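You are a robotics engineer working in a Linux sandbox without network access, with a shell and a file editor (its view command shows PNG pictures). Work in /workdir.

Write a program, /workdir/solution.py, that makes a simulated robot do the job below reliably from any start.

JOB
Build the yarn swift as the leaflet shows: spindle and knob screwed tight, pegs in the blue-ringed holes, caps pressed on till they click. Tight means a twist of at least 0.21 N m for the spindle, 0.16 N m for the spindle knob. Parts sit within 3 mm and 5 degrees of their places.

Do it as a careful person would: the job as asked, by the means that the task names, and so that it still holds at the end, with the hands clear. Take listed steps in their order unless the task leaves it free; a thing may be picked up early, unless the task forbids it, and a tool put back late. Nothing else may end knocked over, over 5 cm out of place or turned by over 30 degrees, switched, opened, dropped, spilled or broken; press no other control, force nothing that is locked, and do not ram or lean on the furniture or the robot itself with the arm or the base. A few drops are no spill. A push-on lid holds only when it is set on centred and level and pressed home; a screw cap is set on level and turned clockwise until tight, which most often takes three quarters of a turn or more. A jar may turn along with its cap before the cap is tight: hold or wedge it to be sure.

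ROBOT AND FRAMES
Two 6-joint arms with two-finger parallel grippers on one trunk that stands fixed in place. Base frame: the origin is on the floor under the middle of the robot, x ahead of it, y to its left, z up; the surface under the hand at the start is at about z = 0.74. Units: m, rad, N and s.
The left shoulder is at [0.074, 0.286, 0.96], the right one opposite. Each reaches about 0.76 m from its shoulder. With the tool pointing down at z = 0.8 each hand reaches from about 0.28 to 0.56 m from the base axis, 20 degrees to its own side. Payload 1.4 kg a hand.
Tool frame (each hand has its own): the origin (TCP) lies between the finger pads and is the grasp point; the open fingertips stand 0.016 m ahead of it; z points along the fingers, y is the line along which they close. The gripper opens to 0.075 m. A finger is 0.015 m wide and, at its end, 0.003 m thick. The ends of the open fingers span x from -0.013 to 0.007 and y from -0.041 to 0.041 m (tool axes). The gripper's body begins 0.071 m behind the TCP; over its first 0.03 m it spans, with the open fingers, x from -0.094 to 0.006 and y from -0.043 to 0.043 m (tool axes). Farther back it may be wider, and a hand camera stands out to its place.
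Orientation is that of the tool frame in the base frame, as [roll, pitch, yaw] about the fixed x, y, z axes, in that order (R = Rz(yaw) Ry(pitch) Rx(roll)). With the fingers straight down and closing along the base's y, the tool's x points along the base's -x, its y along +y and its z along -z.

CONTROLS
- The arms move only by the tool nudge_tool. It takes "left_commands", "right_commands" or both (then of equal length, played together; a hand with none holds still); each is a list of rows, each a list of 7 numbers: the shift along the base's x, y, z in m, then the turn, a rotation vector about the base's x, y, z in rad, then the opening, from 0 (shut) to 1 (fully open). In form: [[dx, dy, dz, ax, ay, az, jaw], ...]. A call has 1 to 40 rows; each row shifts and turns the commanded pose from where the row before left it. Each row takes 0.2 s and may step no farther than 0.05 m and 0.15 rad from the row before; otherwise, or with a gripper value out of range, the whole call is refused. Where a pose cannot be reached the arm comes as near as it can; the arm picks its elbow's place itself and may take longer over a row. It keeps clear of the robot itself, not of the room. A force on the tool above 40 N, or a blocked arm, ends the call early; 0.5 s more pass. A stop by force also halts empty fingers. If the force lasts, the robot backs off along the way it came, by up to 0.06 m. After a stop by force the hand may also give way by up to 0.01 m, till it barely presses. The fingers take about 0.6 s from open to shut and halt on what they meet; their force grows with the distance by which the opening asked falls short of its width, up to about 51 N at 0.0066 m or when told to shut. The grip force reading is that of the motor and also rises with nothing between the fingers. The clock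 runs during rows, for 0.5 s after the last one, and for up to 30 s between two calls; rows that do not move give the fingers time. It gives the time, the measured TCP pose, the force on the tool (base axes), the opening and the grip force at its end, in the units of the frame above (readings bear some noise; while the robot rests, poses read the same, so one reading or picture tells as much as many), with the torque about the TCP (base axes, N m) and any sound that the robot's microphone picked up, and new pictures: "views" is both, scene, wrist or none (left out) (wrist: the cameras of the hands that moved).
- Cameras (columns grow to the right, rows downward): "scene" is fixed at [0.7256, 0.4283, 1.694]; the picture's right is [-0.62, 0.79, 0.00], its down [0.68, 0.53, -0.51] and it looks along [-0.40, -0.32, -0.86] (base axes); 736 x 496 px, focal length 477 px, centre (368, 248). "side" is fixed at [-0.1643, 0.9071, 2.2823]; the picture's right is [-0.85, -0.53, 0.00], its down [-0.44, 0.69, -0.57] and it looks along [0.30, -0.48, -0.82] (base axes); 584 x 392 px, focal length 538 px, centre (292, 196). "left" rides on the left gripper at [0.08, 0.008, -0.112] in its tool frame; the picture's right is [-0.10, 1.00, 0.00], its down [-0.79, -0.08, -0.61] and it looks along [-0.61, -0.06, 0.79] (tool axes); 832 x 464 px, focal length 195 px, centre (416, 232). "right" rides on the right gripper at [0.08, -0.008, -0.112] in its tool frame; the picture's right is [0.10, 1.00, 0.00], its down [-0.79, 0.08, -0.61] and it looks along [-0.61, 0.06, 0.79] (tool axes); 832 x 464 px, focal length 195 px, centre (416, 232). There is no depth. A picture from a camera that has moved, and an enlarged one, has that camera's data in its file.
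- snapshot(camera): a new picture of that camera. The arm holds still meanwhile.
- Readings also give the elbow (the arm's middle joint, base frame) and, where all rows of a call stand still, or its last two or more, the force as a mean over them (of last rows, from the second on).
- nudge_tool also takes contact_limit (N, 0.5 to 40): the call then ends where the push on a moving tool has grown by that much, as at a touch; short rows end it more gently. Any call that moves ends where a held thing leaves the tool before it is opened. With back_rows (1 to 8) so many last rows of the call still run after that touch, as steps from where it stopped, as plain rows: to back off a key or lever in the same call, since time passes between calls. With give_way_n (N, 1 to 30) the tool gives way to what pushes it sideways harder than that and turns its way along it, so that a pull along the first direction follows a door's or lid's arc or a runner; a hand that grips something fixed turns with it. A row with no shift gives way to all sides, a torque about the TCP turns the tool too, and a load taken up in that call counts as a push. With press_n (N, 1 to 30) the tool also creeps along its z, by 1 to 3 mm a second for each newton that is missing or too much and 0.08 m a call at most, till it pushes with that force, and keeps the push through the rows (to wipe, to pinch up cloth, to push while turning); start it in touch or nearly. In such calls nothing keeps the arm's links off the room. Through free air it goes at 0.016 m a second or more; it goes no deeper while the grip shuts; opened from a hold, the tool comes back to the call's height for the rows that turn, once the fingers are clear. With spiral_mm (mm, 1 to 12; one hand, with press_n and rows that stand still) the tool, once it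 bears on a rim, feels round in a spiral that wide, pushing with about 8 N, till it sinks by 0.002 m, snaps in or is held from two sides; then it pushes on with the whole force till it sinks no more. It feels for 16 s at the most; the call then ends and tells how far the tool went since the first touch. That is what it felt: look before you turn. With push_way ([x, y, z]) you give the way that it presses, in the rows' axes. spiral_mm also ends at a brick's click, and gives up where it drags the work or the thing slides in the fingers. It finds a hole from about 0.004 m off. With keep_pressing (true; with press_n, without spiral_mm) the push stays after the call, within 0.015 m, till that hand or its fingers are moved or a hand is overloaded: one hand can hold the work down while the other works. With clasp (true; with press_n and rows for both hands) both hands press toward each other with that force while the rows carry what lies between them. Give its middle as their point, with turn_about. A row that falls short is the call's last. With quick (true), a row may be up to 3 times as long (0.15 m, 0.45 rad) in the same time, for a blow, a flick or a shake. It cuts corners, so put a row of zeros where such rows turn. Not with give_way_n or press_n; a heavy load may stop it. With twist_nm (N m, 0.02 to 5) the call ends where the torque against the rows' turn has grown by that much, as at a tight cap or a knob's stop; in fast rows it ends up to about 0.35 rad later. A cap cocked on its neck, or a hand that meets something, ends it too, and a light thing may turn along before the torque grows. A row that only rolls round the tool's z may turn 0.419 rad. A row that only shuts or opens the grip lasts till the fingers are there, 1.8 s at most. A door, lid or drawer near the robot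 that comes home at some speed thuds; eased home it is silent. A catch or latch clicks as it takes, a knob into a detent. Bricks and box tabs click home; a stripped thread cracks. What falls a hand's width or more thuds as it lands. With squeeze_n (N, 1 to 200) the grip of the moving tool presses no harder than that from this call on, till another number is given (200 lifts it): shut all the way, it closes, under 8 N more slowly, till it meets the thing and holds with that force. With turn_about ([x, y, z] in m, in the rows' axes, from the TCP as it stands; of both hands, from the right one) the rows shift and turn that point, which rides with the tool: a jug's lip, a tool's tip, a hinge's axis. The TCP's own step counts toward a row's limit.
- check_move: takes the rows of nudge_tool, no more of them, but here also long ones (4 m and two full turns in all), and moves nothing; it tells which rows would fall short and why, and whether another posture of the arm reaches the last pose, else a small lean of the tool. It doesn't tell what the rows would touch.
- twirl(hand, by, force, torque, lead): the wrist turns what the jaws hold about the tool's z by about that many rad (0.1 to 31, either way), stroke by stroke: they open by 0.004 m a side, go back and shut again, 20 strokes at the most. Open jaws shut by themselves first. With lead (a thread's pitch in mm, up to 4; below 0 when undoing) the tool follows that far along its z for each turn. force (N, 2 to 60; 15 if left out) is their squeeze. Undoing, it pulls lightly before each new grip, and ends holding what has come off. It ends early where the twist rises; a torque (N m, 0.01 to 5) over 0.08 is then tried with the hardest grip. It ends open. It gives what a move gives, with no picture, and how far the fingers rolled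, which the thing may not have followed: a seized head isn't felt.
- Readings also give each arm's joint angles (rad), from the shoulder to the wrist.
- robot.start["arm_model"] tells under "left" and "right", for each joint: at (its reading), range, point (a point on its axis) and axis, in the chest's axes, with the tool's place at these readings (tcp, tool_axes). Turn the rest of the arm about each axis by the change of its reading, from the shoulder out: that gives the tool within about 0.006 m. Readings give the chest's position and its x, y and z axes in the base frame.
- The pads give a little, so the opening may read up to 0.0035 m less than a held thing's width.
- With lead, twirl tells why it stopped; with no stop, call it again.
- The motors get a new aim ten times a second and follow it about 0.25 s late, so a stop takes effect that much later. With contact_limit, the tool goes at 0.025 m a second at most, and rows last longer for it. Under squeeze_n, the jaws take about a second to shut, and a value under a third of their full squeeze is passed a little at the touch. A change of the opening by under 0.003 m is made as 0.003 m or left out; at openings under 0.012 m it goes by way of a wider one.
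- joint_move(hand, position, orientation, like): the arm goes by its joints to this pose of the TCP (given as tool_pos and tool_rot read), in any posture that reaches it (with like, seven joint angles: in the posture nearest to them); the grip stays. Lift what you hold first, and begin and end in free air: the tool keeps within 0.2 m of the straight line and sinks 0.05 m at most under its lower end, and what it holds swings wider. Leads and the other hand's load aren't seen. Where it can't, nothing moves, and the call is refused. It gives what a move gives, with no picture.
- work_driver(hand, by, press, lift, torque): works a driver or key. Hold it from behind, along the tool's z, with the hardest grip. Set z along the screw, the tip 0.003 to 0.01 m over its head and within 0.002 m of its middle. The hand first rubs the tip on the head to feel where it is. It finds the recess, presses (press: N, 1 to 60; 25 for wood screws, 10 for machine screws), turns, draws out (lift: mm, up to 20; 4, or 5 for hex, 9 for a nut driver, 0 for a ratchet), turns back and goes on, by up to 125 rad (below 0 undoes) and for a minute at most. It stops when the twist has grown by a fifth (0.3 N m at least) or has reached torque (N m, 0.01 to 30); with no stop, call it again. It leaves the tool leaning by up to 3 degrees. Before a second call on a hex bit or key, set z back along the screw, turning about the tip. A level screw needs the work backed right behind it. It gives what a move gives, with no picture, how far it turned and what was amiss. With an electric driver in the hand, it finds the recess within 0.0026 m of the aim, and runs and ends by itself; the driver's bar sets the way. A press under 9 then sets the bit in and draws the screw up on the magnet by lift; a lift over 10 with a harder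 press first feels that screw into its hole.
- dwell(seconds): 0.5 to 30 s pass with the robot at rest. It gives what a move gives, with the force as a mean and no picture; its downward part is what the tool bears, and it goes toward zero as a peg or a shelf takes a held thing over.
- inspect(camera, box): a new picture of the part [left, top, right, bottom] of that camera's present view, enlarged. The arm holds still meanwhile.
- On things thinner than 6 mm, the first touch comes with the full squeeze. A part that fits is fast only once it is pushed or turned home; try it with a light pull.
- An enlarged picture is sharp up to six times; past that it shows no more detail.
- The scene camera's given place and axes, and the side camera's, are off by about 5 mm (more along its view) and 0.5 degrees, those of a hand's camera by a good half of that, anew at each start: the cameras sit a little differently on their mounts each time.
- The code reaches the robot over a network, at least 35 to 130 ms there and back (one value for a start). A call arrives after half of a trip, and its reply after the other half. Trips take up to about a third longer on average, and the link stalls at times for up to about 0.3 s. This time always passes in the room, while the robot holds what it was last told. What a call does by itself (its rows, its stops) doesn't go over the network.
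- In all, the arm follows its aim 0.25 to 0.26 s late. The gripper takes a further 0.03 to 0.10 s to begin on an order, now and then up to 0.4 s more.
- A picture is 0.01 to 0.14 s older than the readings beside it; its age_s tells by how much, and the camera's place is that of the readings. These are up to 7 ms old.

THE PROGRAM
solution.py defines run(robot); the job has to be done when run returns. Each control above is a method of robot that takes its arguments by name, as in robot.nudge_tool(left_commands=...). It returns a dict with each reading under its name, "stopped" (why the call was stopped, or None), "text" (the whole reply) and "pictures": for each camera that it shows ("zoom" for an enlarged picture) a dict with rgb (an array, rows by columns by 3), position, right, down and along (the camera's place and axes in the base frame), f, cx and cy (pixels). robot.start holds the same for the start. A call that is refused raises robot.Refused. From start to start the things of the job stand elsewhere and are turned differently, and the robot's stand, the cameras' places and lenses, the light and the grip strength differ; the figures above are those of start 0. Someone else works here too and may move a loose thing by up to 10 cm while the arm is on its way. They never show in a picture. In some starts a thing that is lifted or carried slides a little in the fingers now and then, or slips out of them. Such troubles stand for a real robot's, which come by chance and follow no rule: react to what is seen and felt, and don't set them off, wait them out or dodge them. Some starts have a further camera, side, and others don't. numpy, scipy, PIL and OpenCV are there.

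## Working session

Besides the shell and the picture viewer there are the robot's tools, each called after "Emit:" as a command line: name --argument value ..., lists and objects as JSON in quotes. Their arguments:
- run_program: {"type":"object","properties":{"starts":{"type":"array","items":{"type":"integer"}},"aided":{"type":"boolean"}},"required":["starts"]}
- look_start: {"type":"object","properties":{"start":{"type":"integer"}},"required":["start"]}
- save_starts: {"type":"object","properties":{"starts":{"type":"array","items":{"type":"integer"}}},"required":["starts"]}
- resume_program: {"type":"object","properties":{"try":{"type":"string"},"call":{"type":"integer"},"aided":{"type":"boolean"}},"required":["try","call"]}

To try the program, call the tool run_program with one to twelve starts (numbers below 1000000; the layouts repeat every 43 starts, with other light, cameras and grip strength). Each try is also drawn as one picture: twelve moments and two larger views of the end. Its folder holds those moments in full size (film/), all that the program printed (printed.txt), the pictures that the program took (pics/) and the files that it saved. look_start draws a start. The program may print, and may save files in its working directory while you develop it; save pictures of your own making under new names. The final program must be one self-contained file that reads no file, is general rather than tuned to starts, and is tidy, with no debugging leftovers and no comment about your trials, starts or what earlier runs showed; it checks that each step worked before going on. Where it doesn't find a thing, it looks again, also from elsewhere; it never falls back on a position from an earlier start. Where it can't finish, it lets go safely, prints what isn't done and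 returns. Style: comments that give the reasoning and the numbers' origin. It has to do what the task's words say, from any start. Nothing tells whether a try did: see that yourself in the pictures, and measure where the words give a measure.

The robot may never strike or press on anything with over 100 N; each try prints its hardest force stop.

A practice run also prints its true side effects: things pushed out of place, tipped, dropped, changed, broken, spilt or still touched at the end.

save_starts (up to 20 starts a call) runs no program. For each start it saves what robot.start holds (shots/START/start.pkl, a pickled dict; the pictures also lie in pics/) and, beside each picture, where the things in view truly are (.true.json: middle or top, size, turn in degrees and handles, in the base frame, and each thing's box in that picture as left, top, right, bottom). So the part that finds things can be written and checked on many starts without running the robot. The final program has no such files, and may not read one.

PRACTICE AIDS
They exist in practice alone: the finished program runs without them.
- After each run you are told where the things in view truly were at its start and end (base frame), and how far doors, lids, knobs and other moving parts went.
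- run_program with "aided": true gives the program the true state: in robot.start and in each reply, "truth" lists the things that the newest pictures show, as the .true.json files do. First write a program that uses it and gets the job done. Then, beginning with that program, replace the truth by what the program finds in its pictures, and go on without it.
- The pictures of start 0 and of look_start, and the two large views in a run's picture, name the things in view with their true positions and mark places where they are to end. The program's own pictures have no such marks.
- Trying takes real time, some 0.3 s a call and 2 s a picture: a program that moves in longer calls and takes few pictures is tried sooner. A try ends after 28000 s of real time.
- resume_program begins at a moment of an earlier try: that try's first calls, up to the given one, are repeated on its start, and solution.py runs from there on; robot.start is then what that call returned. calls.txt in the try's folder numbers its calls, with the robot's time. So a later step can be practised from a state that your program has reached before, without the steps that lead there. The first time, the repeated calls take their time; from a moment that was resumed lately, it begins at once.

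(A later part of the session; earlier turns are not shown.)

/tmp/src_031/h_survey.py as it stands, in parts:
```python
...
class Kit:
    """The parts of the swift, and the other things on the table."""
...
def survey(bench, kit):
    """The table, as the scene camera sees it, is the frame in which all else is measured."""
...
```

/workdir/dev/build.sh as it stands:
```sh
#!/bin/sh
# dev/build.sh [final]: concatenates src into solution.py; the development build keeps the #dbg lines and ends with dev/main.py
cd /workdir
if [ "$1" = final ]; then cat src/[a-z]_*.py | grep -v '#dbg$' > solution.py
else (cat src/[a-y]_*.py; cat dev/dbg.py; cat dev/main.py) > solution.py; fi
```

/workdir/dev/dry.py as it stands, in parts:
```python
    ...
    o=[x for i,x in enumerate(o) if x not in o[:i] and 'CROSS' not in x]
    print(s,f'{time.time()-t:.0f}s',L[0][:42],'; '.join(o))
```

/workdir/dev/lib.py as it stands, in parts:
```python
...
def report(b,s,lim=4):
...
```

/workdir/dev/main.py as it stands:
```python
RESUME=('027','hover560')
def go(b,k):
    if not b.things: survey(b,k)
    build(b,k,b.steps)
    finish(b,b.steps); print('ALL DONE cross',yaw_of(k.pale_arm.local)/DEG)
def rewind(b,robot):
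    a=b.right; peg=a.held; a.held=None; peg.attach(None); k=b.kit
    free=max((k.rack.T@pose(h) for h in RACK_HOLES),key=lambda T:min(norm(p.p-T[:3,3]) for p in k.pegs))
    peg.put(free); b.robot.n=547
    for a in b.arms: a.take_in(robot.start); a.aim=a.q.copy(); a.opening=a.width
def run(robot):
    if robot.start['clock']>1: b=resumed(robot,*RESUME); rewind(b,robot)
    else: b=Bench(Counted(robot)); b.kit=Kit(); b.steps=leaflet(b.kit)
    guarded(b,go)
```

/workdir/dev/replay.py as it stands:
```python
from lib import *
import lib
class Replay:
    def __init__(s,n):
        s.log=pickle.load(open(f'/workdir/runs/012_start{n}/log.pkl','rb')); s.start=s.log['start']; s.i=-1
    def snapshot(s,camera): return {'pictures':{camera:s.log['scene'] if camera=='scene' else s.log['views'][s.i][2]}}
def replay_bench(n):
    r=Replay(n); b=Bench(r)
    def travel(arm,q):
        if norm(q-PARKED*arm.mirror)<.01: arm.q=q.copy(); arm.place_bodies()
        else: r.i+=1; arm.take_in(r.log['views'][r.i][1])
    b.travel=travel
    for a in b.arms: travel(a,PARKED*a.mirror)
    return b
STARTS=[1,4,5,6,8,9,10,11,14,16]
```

```bash
cd /workdir; cat src/i_plan.py; cat src/f_search.py
```

```text
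# ---------------------------------------------------------------- choosing grips and places

@functools.cache
def grips(shape):
    """Ways to hold a part: the hand's poses in its frame, and a cost for the less firm ones.

    A round part is taken at heights (mm) on its axis. A bar is taken just beside its notch, where the fingers
    clear the bar that crosses it, or farther out if need be; 9 or 4 mm deep; from its top or from a side.
    The hand may lean about the line between its pads.
    """
    options = []
    if shape.is_round:
        heights = {SPINDLE: (10, 32), BUSH: (6,), KNOB: (16,), CAP: (10,), PEG: (80, 60)}[shape]
        for z, lean in itertools.product(heights, np.arange(-165, 181, 15) * DEG):
            # The fingertips stay 2.8 mm short of the part's far end, on which it may be standing.
            tips = 2.8 + 7.5 * abs(np.cos(lean)) + 6 * abs(np.sin(lean))
            z = max(z, tips) if np.cos(lean) > 0 else min(z, shape.high[2] / MM - tips)
            options.append((pose(Z * z * MM, rot(Y * lean) @ DOWN), 0))
            # A part that lies by a plate's edge may leave room for the fingers only 4 mm higher up.
            if abs(np.cos(lean)) < 0.75:
                options.append((options[-1][0] @ pose(-Z * 0.004), 1.5))
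    else:
        section = shape.solids[0].corners.max(0) - shape.solids[0].middle
        for (x, cost), (roll, depth), lean in itertools.product(
                ((33, 0), (-46, 0.2), (60, 0.8), (-70, 1), (-100, 2.5)), ((0, 9), (0, 4), (90, 12), (-90, 12)), np.arange(-45, 46, 15) * DEG):
            top = section[1 if roll else 2]
            z = max(top - depth * MM, (2.8 + 7.5 * np.cos(lean) + 6 * abs(np.sin(lean))) * MM - top)
            options.append((pose(Z * section[2], rot(X * roll * DEG)) @ pose([x * MM, 0, z], rot(Y * lean) @ DOWN), cost + 0.8 * (depth < 5)))
    holds, costs = np.array([pad @ pose(-PAD) for pad, _ in options]), np.array([cost for _, cost in options])
    # Nothing but the pads may meet the part.
    free = [room([Body("hand", hand_shape(round(width_of(shape, hold) / MM) + 3), hold)], [Body("part", shape)], 0.01) > 0.5 * MM for hold in holds]
    return holds[free], costs[free]


def width_of(shape, hold):
    """How wide the part is where the pads of this hold meet it."""
    if not shape.is_round:
        return np.ptp(shape.solids[0].corners[:, np.abs(hold[:3, 1]).argmax()])
    z = apply(hold, PAD)[2]
    return 2 * max([solid.corners[:, 1].max() for solid in shape.solids
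                    if solid.corners[:, 2].min() < z + 5 * MM and solid.corners[:, 2].max() > z - 5 * MM], default=0)


def spins(shape):
    """The turns about its z that leave a part as it was, clockwise from above."""
    return np.array([flat(np.zeros(3), -a) for a in np.arange(0, 360, 15 if shape.is_round else 180) * DEG])


def nearest_spin(shape, goal, T):
    """Of the poses that are as good as the goal, the one nearest to T."""
    if shape.is_round:
        return pose(goal[:3, 3], swing(T[:3, 2], goal[:3, 2]) @ T[:3, :3])
    return max(goal @ spins(shape), key=lambda option: option[:3, 0] @ T[:3, 0])


def on_mat(table, points, margin):
    return np.all(np.abs(apply(inv(table.T), points))[:, :2] < TABLE.high[:2] - margin)


def lowest(poses, corners):
    """The lowest corner's height at each pose, given a row of poses and a set of corners for each hold."""
    return np.einsum("hsj,hcj->hsc", poses[..., 2, :3], corners).min(-1) + poses[..., 2, 3]


class Stances:
    """Hand poses of one arm, a row of them for each hold, and what each costs.

    Reach and the height above the table are worked out for all at once. Room among the obstacles, on
    the way down from rise above as well, is slow to work out, so that is done only when asked.
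    """

    def __init__(self, arm, poses, costs, widths, obstacles, rise, sides=(0.004,)):
        self.arm, self.poses, self.widths, self.obstacles, self.sides = arm, poses, widths, obstacles, sides
        self.low, self.high = arm.joints_for(poses), arm.joints_for(backed_off(poses, rise))
        ease = np.minimum(slack(self.low), slack(self.high))
        corners = np.array([hand_shape(round((width + 2 * sides[-1]) / MM)).corners for width in widths])
        above = lowest(poses, corners) - TABLE_TOP
        tilt = np.arccos(np.clip(-poses[..., 2, 2], -1, 1))
        # Postures in which something went wrong are shunned.
        costs = costs + sum(3 * np.exp(-np.sum((self.low - q) ** 2, -1) / 0.3 ** 2) for q in arm.mishaps)
        self.costs = np.where((ease > 0.04) & (above > 0.8 * MM) & (tilt < 70 * DEG),
                              costs + 0.15 / np.abs(ease) + tilt ** 2 + 0.1 * self.low[..., 5] ** 2 + 1.5 * MM / np.abs(above), np.inf)
        self.openings = np.zeros(self.costs.shape)

    def check(self, hold, spin):
        """Add the cost of a tight squeeze, with the jaws opened less widely if that helps. False if done before."""
        if self.openings[hold, spin] or self.costs[hold, spin] == np.inf:
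            return False
        low, high, options = self.low[hold, spin], self.high[hold, spin], []
        for side in self.sides:
            opening, gap = min(FULL_OPENING, self.widths[hold] + 2 * side), 0.01
            for share in (0, 0.25, 0.6, 1):
                gap = gap if gap < 1 * MM else room(self.arm.outline(low + (high - low) * share, opening)[:3], self.obstacles, gap)
            options.append((4 * MM / gap - 0.4 + (self.sides[0] - side) / (3 * MM) if gap >= 1 * MM else np.inf, opening))
            if options[-1][0] < 1.3:
                break
        cost, self.openings[hold, spin] = min(options)
        self.costs[hold, spin] += cost
        return True

    def best(self, hold=0):
        """The cheapest checked stance of a hold: its cost, the hand's pose and the opening."""
        while self.check(hold, spin := self.costs[hold].argmin()):
            pass
        return self.costs[hold, spin], self.poses[hold, spin], self.openings[hold, spin]

    def stroke(self, hold=0):
        """The longest run of neighbouring stances, up to 150 degrees, that are all free."""
        count = self.costs.shape[1]
        for spin in range(count):
            self.check(hold, spin)
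        runs = [list(itertools.takewhile(lambda spin: self.costs[hold, spin] < 5, np.arange(first, first + 11) % count))
                for first in range(count)]
        return max(runs, key=lambda run: np.sum(1 / self.costs[hold, run] + 1))


class Goal:
    """Where a part is to go: a pose on a target body, and the play that it has there.

    They first touch at the height entry above that; a thread or a snap holds the part up at the height
    catch. A screw is to be tightened to twist (N m).
    """

    def __init__(self, target, local, entry=0.0, catch=0.0, twist=0.0, play=None):
        self.target, self.local, self.entry, self.catch, self.twist, self.play = target, local, entry, catch, twist, play

    @property
    def T(self):
        return self.target.T @ self.local


class Plan:
    """The cheapest way to bring a part to its goal, setting it down on the way where one grip won't do.

    Setting down passes a part from hand to hand, turns it, or stands it up: let go within 20 degrees
    of a resting tilt, it rights itself. A bar would tip onto its side only beyond 59 degrees, so it is given 40.
    """

    def __init__(self, bench, body, goal):
        self.bench, self.body, self.shape, self.goal = bench, body, body.shape, goal
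        self.holds, self.costs = grips(body.shape)
        self.obstacles = [thing for thing in bench.things if not thing.rides_on(body)] + [bench.stand]
        self.at_goal = [self.giving(arm, self.holds) for arm in bench.arms]
        self.stops = []

    def stances(self, arm, poses, costs, holds, *more):
        return Stances(arm, poses, costs, [width_of(self.shape, hold) for hold in holds], self.obstacles, *more)

    def taking(self, arm, T):
        if self.shape.is_round:
            # This spin makes one pair of the stances close their fingers level.
            T = T @ flat(np.zeros(3), np.arctan2(T[2, 1], T[2, 0]))
        poses = T @ spins(self.shape) @ self.holds[:, None]
        askew = np.abs(poses[..., 2, 1])
        return self.stances(arm, poses, self.costs[:, None] + np.where(askew < 0.7, 3 * askew ** 2, np.inf), self.holds, 0.05, (0.007, 0.003))

    def giving(self, arm, holds):
        return self.stances(arm, self.goal.T @ spins(self.shape) @ holds[:, None], 0, holds, self.goal.entry + 0.015)

    def setting(self, arm, holds, T):
        level = T @ spins(self.shape) @ holds[:, None]
        if self.shape.is_round:
            options = [(level @ pose(R=rot(Y * lean * DEG)), 0.2, abs(lean) / (3 if self.shape is PEG else 12)) for lean in (0, -10, 10, -20, 20)]
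        else:
            options = [(T @ spins(self.shape) @ pose(R=rot(X * roll * DEG)) @ holds[:, None], 0.8, abs(roll) / 10) for roll in (0, -40, 40)]
        poses = np.hstack([poses for poses, _, _ in options])
        costs = np.hstack([np.where(np.abs(poses[..., 2, 1]) < askew, cost, np.inf) for poses, askew, cost in options])

        # Where the fingertips would meet the table first, the part may drop the last few millimetres.
        parts = poses @ np.linalg.inv(holds)[:, None]
        tips = np.array([hand_shape(round(width_of(self.shape, hold) / MM) + 8).corners for hold in holds])
        bottom = parts[..., 2, 3] + (parts[..., 2, :3] @ self.shape.corners.T).min(-1)
        drop = (bottom + 2 * MM - lowest(poses, tips)).clip(0)
        poses[..., :2, 3] += T[:2, 3] - parts[..., :2, 3]
        poses[..., 2, 3] += TABLE_TOP + drop - bottom
        return self.stances(arm, poses, costs + np.where(drop < 5 * MM, drop / (2.5 * MM), np.inf), holds, 0.04)

    def add_stops(self, count):
        """Draw resting poses on the open mat, at an easy distance from one of the arms, till there are so many."""
        bench, shape = self.bench, self.shape
        tilts = {SPINDLE: (0, 0, 105), KNOB: (0, 0, 90), CAP: (0, 0, 90), PEG: (90,)}.get(shape, (0,))
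        for attempt in range(3000):
            if len(self.stops) >= count:
                break
            turn = rot(Z * bench.random.uniform(0, 2 * np.pi)) @ rot(Y * bench.random.choice(tilts) * DEG)
            middle = bench.arms[attempt % 2].foot[:3, 3] + rot(Z * bench.random.uniform(-1.2, 1.2))[0] * bench.random.uniform(0.25, 0.55)
            middle[2] = TABLE_TOP - ((shape.corners - shape.middle) @ turn[2]).min()
            ghost = Body("ghost", shape, pose(middle - turn @ shape.middle, turn))
            margin = 0.05 - attempt * 1e-5
            if on_mat(self.obstacles[0], apply(ghost.T, shape.corners), margin) and room([ghost], self.obstacles[1:], margin) >= margin:
                self.stops.append((ghost.T, [self.setting(arm, self.holds, ghost.T) for arm in bench.arms],
                                   [self.taking(arm, ghost.T) for arm in bench.arms]))

    # A route is its cost and a chain of (stances, hold): taking, setting down, taking again, ..., giving.

    def route_by(self, takings, held):
        return min(((3 + cost + routes[hold][0], [(stances, hold)] + routes[hold][1]) for stances, routes in zip(takings, held)
                    for hold, cost in enumerate(stances.costs.min(1))), key=lambda route: route[0])

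    def routes(self):
        """The best routes to the goal from each arm and hold, and from each stop."""
        held = [[(cost, [(stances, hold)]) for hold, cost in enumerate(stances.costs.min(1))] for stances in self.at_goal]
        for _ in range(3):
            lying = [self.route_by(takings, held) for _, _, takings in self.stops]
            for (_, settings, _), (rest, chain) in zip(self.stops, lying):
                for stances, routes in zip(settings, held):
                    costs = stances.costs.min(1) + rest
                    for hold in np.flatnonzero(costs < [route[0] for route in routes]):
                        routes[hold] = costs[hold], [(stances, hold)] + chain
        return held, lying

    def search(self, best_route):
        """Check the route that seems best till it stays so; where it is dear, draw more stops and try again."""
        for count, content in ((0, 10), (20, 18), (50, 28), (100, 1000)):
            self.add_stops(count)
            while True:
                cost, chain = best_route()
                if cost > content:
                    break
                if not any([stances.check(hold, stances.costs[hold].argmin()) for stances, hold in chain]):
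                    print(f"plan {self.body.name} {cost:.1f} stops {len(self.stops)}", [(st.arm.side[0], h, round(angle(st.poses[h, st.costs[h].argmin()][:3, 2], -Z) / DEG), round(st.costs[h].min(), 1).item()) for st, h in chain])  #dbg
                    return chain[0]
        raise Trouble(f"no grip brings the {self.body.name} to its place")

    def first_grip(self):
        """The arm, the hand's pose and the opening with which to take the part from where it lies."""
        takings = [self.taking(arm, self.body.T) for arm in self.bench.arms]
        stances, hold = self.search(lambda: self.route_by(takings, self.routes()[0]))
        return stances.arm, *stances.best(hold)[1:]

    def any_stop(self, arm):
        """The hand's pose at which to set down what it holds, when nothing more is to be done with it."""
        self.add_stops(30)
        cost, hand, _ = min((self.setting(arm, arm.grasp[None], T).best() for T, _, _ in self.stops), key=lambda best: best[0])
        if cost == np.inf:
            raise Trouble(f"no place to set the {self.body.name} down")
        return hand

    def next_place(self, arm):
        """For the hold that the arm really has: the hand's pose to go to, and whether that is at the goal."""
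        holds = arm.grasp[None]
        giving, settings = self.giving(arm, holds), []

        def best_route():
            settings.extend(self.setting(arm, holds, T) for T, _, _ in self.stops[len(settings):])
            return min([(giving.costs.min(), [(giving, 0)])] + [
                (stances.costs.min() + rest, [(stances, 0)] + chain) for stances, (rest, chain) in zip(settings, self.routes()[1])],
                key=lambda route: route[0])

        stances, _ = self.search(best_route)
        return stances.best()[1], stances is giving


# ---------------------------------------------------------------- finding things anywhere in a picture

TABLE_TOP = 0.74
# The tilts (degrees) at which each part comes to rest on a flat top, or leans on the edge of a plate.
TILTS = {SPINDLE: (0, 105), KNOB: (0, 52, 90, 180), BUSH: (0, 20), CAP: (0, 25, 90, 180), PEG: (90,),
         **dict.fromkeys((PALE_FOOT, DARK_FOOT, PALE_ARM, DARK_ARM), (0, 30, -30, 90, -90, 180))}


class Evidence:
    """For each pixel, at half size: how much better a colour would suit it than what is known to lie there.

    Once the table is known, the room beyond it doesn't count.
    """

    def __init__(self, picture, things):
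        self.picture = picture
        width, height = picture.size // 2
        tones = tones_of(cv2.resize(picture.rgb[:height * 2, :width * 2], (width, height), interpolation=cv2.INTER_AREA))
        tones = tones.reshape(-1, 3)
        self.rays = picture.rays(np.stack(np.meshgrid(np.arange(width), np.arange(height)), -1).reshape(-1, 2) * 2 + 1)
        self.depth, owner, _, known, _ = trace(things + picture.robot, picture.camera.p, self.rays)

        # Exposure and colour cast differ from picture to picture; the mat and the grey plates tell them.
        leeway = np.c_[np.full(len(PALETTE), 0.22), 0.04 + 0.22 * np.abs(PALETTE[:, 1:])].astype(np.float32)
        presumed = np.where(owner < 0, COLOUR["mat"] if not things else -1, known)
        offset = tones - PALETTE[presumed]
        plain = np.isin(presumed, [COLOUR["mat"], COLOUR["grey"]]) & (np.abs(offset / leeway[presumed])[:, 1:] < 1.7).all(1)
        palette = PALETTE + (np.median(offset[plain], 0) if plain.sum() > 50 else np.median(offset[:, 0]) * X)
        burnt_out = tones_of(np.full(3, 255))
        palette[palette[:, 0] > burnt_out[0]] = burnt_out
        self.cost = np.stack([np.log1p(np.square((tones - colour) / room) @ np.full(3, 1 / 3, np.float32))
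                              for colour, room in zip(palette.astype(np.float32), leeway)], 1)
        self.unknown = self.cost.min(1) + 1
        self.standing = np.minimum(self.unknown, np.where(owner < 0, np.inf, self.cost[np.arange(len(known)), known]))
        self.depth[(owner >= len(things)) | ((known < 0) & bool(things))] = 0

    def add(self, body):
        depth, _, _, known, _ = trace([body], self.picture.camera.p, self.rays)
        nearer = np.flatnonzero(depth < self.depth)
        self.depth[nearer] = depth[nearer] * (known[nearer] >= 0)
        self.standing[nearer] = np.minimum(self.unknown[nearer], self.cost[nearer, known[nearer]])

    def at(self, points, colours):
        """The gain at these points, from -0.5 to 1, and whether they would be seen."""
        picture = self.picture
        seen = apply(inv(picture.camera.T).astype(np.float32), points.astype(np.float32))
        width, height = picture.size // 2
        scale = np.float32(picture.f / 2) / np.maximum(seen[..., 2], 1e-3)
        column, row = ((seen[..., i] * scale + np.float32(picture.centre[i] / 2)).astype(np.int32) for i in (0, 1))
        inside = (column > 0) & (column < width) & (row > 0) & (row < height)
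        index = (row * width + column) * inside
        inside &= np.sqrt(np.square(seen) @ np.ones(3, np.float32)) < self.depth[index] + 0.004
        return np.clip(self.standing[index] - self.cost[index, colours], -0.5, 1) * inside, inside


def support(views, points, colours):
    """How well the views bear out these colours at each row of points: each view adds 1 at best."""
    return np.sum([view.at(points, colours)[0].mean(-1) for view in views], 0)


def yaws(first, last, step):
    return np.array([rot(Z * a * DEG) for a in np.arange(first, last + 0.1, step)])


def likely_poses(views, shape, turns, floors, count, random):
    """Distinct poses in which the shape, turned in one of these ways and on one of these floors, suits the views."""
    points, colours = shape.filling
    points = points - shape.bulk
    step = np.clip(np.sort(shape.high - shape.low)[1] / 3, 0.006, 0.05)
    grid = np.stack(np.meshgrid(np.arange(0.1, 1.0, step), np.arange(-0.8, 0.8, step)), -1).reshape(-1, 2)
    heights = -((shape.corners - shape.bulk) @ turns.transpose(0, 2, 1))[..., 2].min(1)

    # Only places near the shape's main colour are worth trying in every turn.
    places = np.vstack([np.c_[grid, np.full(len(grid), floor)] for floor in floors])
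    around = random.normal(0, step, (12, 3)) * [1, 1, 0] + Z * heights.mean()
    promise = np.sum([view.at(places[:, None] + around, np.bincount(colours).argmax())[0].clip(0).sum(1) for view in views], 0)
    places = places[np.argsort(-promise)[:max(300, 200000 // (len(turns) * 60))]]
    middles = np.vstack([places + Z * height for height in heights])
    scores = np.concatenate([support(views, places[:, None] + Z * height + points[:60] @ turn.T, colours[:60])
                             for turn, height in zip(turns, heights)])

    # Each of the best is bettered by drawing poses round it, ever closer, and taking the mean of the best.
    poses = []
    for _ in range(4 * count):
        if len(poses) == count or scores.max() <= 0:
            break
        middle, turn = middles[scores.argmax()], turns[scores.argmax() // len(places)]
        first = middle
        for size in (1, 0.8, 0.5, 0.3, 0.15):
            tries = middle + random.normal(0, size * (shape.high - shape.low) / 6, (60, 3)) @ turn.T * [1, 1, 0]
            spins = Rotation.from_rotvec(random.normal(0, size * 0.05, (60, 1)) * Z).as_matrix() @ turn
            top = np.argsort(-support(views, tries[:, None] + points @ spins.transpose(0, 2, 1), colours))[:6]
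            middle, turn = tries[top].mean(0), Rotation.from_matrix(spins[top]).mean().as_matrix()
        for place in (first, middle):
            scores[np.all(np.abs((middles - place) @ turn) < (shape.high - shape.low) / 3 + step, 1)] = 0
        if all(norm(apply(T, shape.bulk) - middle) > 0.015 for T in poses):
            poses.append(pose(middle - turn @ shape.bulk, turn))
    return poses


def other_poses(shape, T):
    """Other poses in which a thing may rest where it was seen: tilted any way if round, rolled or slid along if a bar."""
    if shape.is_round:
        turns = [turn @ rot(Y * tilt * DEG) for tilt in TILTS[shape] for turn in yaws(0, 330 if tilt % 180 else 0, 30)]
    else:
        turns = [T[:3, :3] @ rot(X * roll * DEG) for roll in TILTS.get(shape, (0,))]
    slides = np.arange(-0.105, 0.11, 0.015) if shape in TILTS and not shape.is_round else []
    return [pose(apply(T, shape.bulk) - turn @ shape.bulk, turn) for turn in turns] + [T @ pose(X * slide) for slide in slides]


def gaps_under(points, things):
    """How high each point is over the table, a plate or a bar of the swift."""
    eye = points.mean(0) + 10 * Z
    floors = [thing for thing in things if thing.shape in (TABLE, RACK, REST)
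              or (thing.goal and not thing.shape.is_round and thing.middle[2] < points[:, 2].min())]
    return np.minimum(trace(floors, eye, unit(points - eye))[0] - np.linalg.norm(points - eye, axis=1), points[:, 2] - TABLE_TOP)


def resting(body, things):
    """The body's pose at rest, and how sure that is: flat if it is then borne all round, else let down at its tilt."""
    tilt = angle(body.axis, Z)
    if not 40 * DEG < tilt < 140 * DEG:
        T = turned(body.T, swing(body.axis, Z * np.sign(body.axis[2])), body.middle)
        points = apply(T, body.shape.points)
        # An upright peg stands in a hole, on its shoulder.
        points = points[np.abs(points[:, 2] - points[:, 2].min() - TENON * (body.shape is PEG)) < 0.1 * MM]
        gaps = gaps_under(points, things)
        borne = (points - body.middle)[gaps < gaps.min() + 1 * MM]
        around = np.sort(np.arctan2(borne[:, 1], borne[:, 0]))
        if np.diff(around, append=around[0] + 2 * np.pi).max() < 178 * DEG:
            return shifted(T, -Z * gaps.min()), spread(5, 0.7, 0.3, 3)
    more = min(np.array(TILTS[body.shape]) * DEG - tilt, key=abs)
    T = turned(body.T, rot(unit(np.cross(Z, body.axis)) * more * (body.shape.is_round and abs(more) < 10 * DEG)), body.middle)
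    return shifted(T, -Z * gaps_under(apply(T, body.shape.points), things).min()), spread(5, 0.7, 2, 3)


def overlap(a, b):
    """The share of one body's bulk that lies inside another."""
    points = apply(inv(b.T) @ a.T, a.shape.filling[0])
    return np.mean(np.any([solid.height(points).max(1) < 0 for solid in b.shape.solids], 0))


def proof(shape, share):
    """What a matched share is worth. Half of a peg's edges fit along any pale bar."""
    return share ** 2 if shape is PEG else share


def settle(pictures, shape, T, cov, things):
    """The pose near T in which the shape's edges suit the pictures best: their matched share, and a body there."""
    def fitted(start, pictures, reaches, cov=cov):
        trial = Body("trial", shape, start, cov=cov)
        share, count = fit(pictures, [trial], [trial], things + [trial], reaches)[trial]
        # Few edges prove little, a part seldom lies on its side or its back, and it never sinks into the table.
        seldom = angle(trial.axis, Z) > (135 if shape in (SPINDLE, KNOB, PEG) else 60) * DEG
        sunk = max(0, TABLE_TOP - apply(trial.T, shape.corners)[:, 2].min() - 0.03 * shape.radius)
        matched[trial] = share * count
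        return proof(shape, share) * count / (count + 10) * (0.75 if seldom else 1) / (1 + (sunk / 0.01) ** 2), trial

    def sharpness(picture):
        distance = max(0.05, (T[:3, 3] - picture.camera.p) @ picture.camera.axis)
        return picture.holds(picture.project(T[:3, 3])) * picture.f / distance

    def share(trial):
        return trial[0]

    reaches, matched = (8, 4, 2, 1) if shape.is_round else (40, 20, 10, 5, 2), {}
    best = fitted(T, pictures, reaches)
    if best[0] < (0.75 if shape in TILTS else 0.6):
        nearest = sorted(pictures, key=sharpness)[-3:]
        starts = other_poses(shape, T if shape.is_round else best[1].T)
        trials = sorted((fitted(start, nearest, (8, 4)) for start in starts), key=share)
        other = max((fitted(trial.T, pictures, reaches[-4:]) for _, trial in trials[-4:]), key=share)
        # A pose doesn't win by hiding the edges that don't suit it.
        best = other if other[0] > best[0] + 0.04 and matched[other[1]] > 0.8 * matched[best[1]] else best
    if shape in TILTS:
        T, cov = resting(best[1], things)
        trial = fitted(T, pictures, reaches[-3:], cov)
        best = trial if trial[0] > best[0] - 0.12 and T[2, 3] > best[1].p[2] - 0.02 else best
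    return best


def find(bench, views, bodies):
    """Seek bodies of one colour anywhere in the views, and give them the places that suit them best together."""
    options = {}
    for shape in dict.fromkeys(body.shape for body in bodies):
        if shape.is_round:
            turns = yaws(0, 170, 10) @ rot(Y * 90 * DEG) if shape is PEG else yaws(0, 0, 1)
            tops = {round(bar.p[2] + bar.shape.solids[0].corners[:, 2].max(), 2) for bar in bench.things if bar.goal and not bar.shape.is_round}
            floors, cov = [TABLE_TOP, TABLE_TOP + RACK_PLATE, *tops], spread(6, 6, 15, 15)
        elif shape in TILTS:
            turns, floors, cov = yaws(0, 175, 5), [TABLE_TOP, TABLE_TOP + REST.high[2]], spread(25, 8, 8, 4)
        else:
            turns, floors, cov = yaws(-30, 30, 5), [TABLE_TOP], spread(25, 0.3, 0.1, 4)
        options[shape] = [(0.1, None)]
        # A peg that has slipped may have dropped into a hole.
        holes = [thing.T @ pose(hole) for thing in bench.things if shape is PEG
                 for hole in {RACK: RACK_HOLES, PALE_ARM: BLUE_HOLES, DARK_ARM: BLUE_HOLES}.get(thing.shape, ())]
        for T in likely_poses(views, shape, turns, floors, 2 + len(bodies), bench.random) + holes:
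            share, trial = settle([view.picture for view in views], shape, T, cov, bench.things)
            points, colours = shape.filling
            gain, seen = np.sum([np.mean(view.at(apply(trial.T, points), colours), 1) for view in views], 0)
            if max(overlap(trial, body) for body in bench.things) < 0.3 or shape not in TILTS:
                options[shape].append((share * np.sqrt(max(0, gain) / (seen + 0.3)), trial))

    @functools.cache
    def apart(a, b):
        return None in (a, b) or max(overlap(a, b), overlap(b, a)) < 0.15

    choices = [choice for choice in itertools.product(*(options[body.shape] for body in bodies))
               if all(apart(a, b) for (_, a), (_, b) in itertools.combinations(choice, 2))]
    for body, (_, trial) in zip(bodies, max(choices, key=lambda choice: sum(score for score, _ in choice))):
        if trial:
            body.put(trial.T, trial.cov + spread(2, 0.5, 0.2, 0.5))
            body.play = trial.play
            bench.things.append(body)
            for view in views:
                view.add(body)
```

```bash
cd /workdir; cat /tmp/dryall.sh; cat > /tmp/t2.py <<'E'
from replay import *
for n in map(int,sys.argv[1:]):
    t=time.time(); b=replay_bench(n); k=Kit()
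    try: survey(b,k)
    except Exception as e: print('EXC',repr(e))
    print(n,f'{time.time()-t:.0f}s',end=' '); report(b,n)
E
cd /workdir/dev; (OMP_NUM_THREADS=1 PYTHONPATH=/workdir/dev timeout 250 python /tmp/t2.py 1 5 9 11 14 > /tmp/a.txt 2>&1 &) ; OMP_NUM_THREADS=1 PYTHONPATH=/workdir/dev timeout 250 python /tmp/t2.py 4 6 8 10 16 > /tmp/b.txt 2>&1; sleep 5; cat /tmp/a.txt /tmp/b.txt | cut -c1-250
```

```text
cd /workdir; export OMP_NUM_THREADS=1
echo "$@" | tr ' ' '\n' | xargs -P 2 -n 1 python dev/dry.py 2>&1 | cut -c1-420
Traceback (most recent call last):
  File "/tmp/t2.py", line 1, in <module>
    from replay import *
  File "/workdir/dev/replay.py", line 1, in <module>
    from lib import *
  File "/workdir/dev/lib.py", line 3, in <module>
    from util import montage,loadpic,planeview
  File "/workdir/dev/util.py", line 1, in <module>
    import json,pickle,glob,numpy as np,cv2
ModuleNotFoundError: No module named 'cv2'
Traceback (most recent call last):
  File "/tmp/t2.py", line 1, in <module>
    from replay import *
  File "/workdir/dev/replay.py", line 1, in <module>
    from lib import *
  File "/workdir/dev/lib.py", line 3, in <module>
    from util import montage,loadpic,planeview
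  File "/workdir/dev/util.py", line 1, in <module>
    import json,pickle,glob,numpy as np,cv2
ModuleNotFoundError: No module named 'cv2'
```

```bash
cd /workdir/dev; cp /tmp/t2.py surveys.py; (OMP_NUM_THREADS=1 timeout 280 python surveys.py 1 5 9 11 14 > /tmp/a.txt 2>&1 &) ; OMP_NUM_THREADS=1 timeout 280 python surveys.py 4 6 8 10 16 > /tmp/b.txt 2>&1; sleep 5; cat /tmp/a.txt /tmp/b.txt | cut -c1-250
```

```text
leaflet 0.97 rack 0.85 pale foot 0.97 pale arm 0.82 dark foot 0.88 dark arm 0.83 rest 0.81
cap 0.89 cap 0.76 cap 0.81 cap 0.81 bush 0.83 spindle 0.80 knob 0.97
1 40s things 19
leaflet 0.92 rack 0.89 pale foot 0.93 pale arm 0.83 dark foot 0.84 dark arm 0.84 rest 0.86
cap 0.93 cap 0.84 cap 0.87 cap 0.85 bush 0.90 spindle 0.88 knob 0.96
5 42s things 19
leaflet 0.96 rack 0.89 pale foot 0.95 pale arm 0.88 dark foot 0.92 dark arm 0.83 rest 0.77
cap 0.85 cap 0.72 cap 0.74 cap 0.69 bush 0.89 spindle 0.86 knob 0.97
9 40s things 19
leaflet 0.98 rack 0.87 pale foot 0.94 pale arm 0.78 dark foot 0.88 dark arm 0.79 rest 0.85
cap 0.84 cap 0.85 cap 0.87 cap 0.88 bush 0.94 spindle 0.79 knob 1.00
11 40s things 19
leaflet 0.92 rack 0.93 pale foot 0.95 pale arm 0.75 dark foot 0.76 dark arm 0.74 rest 0.80
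cap 0.86 cap 0.89 cap 0.89 cap 0.82 bush 0.96 spindle 0.78 knob 1.00
14 42s things 19
leaflet 0.95 rack 0.90 pale foot 0.97 pale arm 0.87 dark foot 0.95 dark arm 0.86 rest 0.88
cap 0.90 cap 0.73 cap 0.91 cap 0.90 bush 0.96 spindle 0.86 knob 0.97
4 40s things 19
leaflet 0.86 rack 0.89 pale foot 0.97 pale arm 0.87 dark foot 0.91 dark arm 0.81 rest 0.25
leaflet 0.93 rack 0.89 pale foot 0.95 pale arm 0.87 dark foot 0.92 dark arm 0.82 rest 0.89
cap 0.95 cap 0.84 cap 0.80 cap 0.70 bush 0.84 spindle 0.82 knob 0.95
6 43s things 19
leaflet 0.90 rack 0.82 pale foot 0.85 pale arm 0.88 dark foot 0.90 dark arm 0.83 rest 0.86
cap 0.76 cap 0.58 cap 0.81 cap 0.80 bush 0.89 spindle 0.78 knob 0.93
cap 0.78 cap 0.65 cap 0.83 cap 0.79 bush 0.89 spindle 0.77 knob 0.93
8 43s [dark foot [-3  2 -2] 1/0] [cap [-1  1 -2] 21/0] things 19
leaflet 0.94 rack 0.90 pale foot 0.94 pale arm 0.84 dark foot 0.65 dark arm 0.79 rest 0.88
cap 0.87 cap 0.89 cap 0.84 cap 0.89 bush 0.86 spindle 0.87 knob 0.97
10 42s [dark foot [-4  0  4] 8/0] things 19
leaflet 0.88 rack 0.91 pale foot 0.96 pale arm 0.90 dark foot 0.96 dark arm 0.84 rest 0.95
cap 0.92 cap 0.91 cap 0.91 cap 0.88 bush 0.89 spindle 0.95 knob 0.96
16 43s things 19
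```

```bash
cd /workdir; sh /tmp/dryall.sh 2 7 | tail -8; sh dev/build.sh; python -c "import ast;ast.parse(open('solution.py').read())"
```

```text
7 18s site 1.7 (array([ 0.38, -0.01]), 90) from  spindle 8.8/1; ALL DONE
2 19s site 1.2 (array([ 0.38, -0.01]), 90) from  spindle 8.7/1; ALL DONE
```

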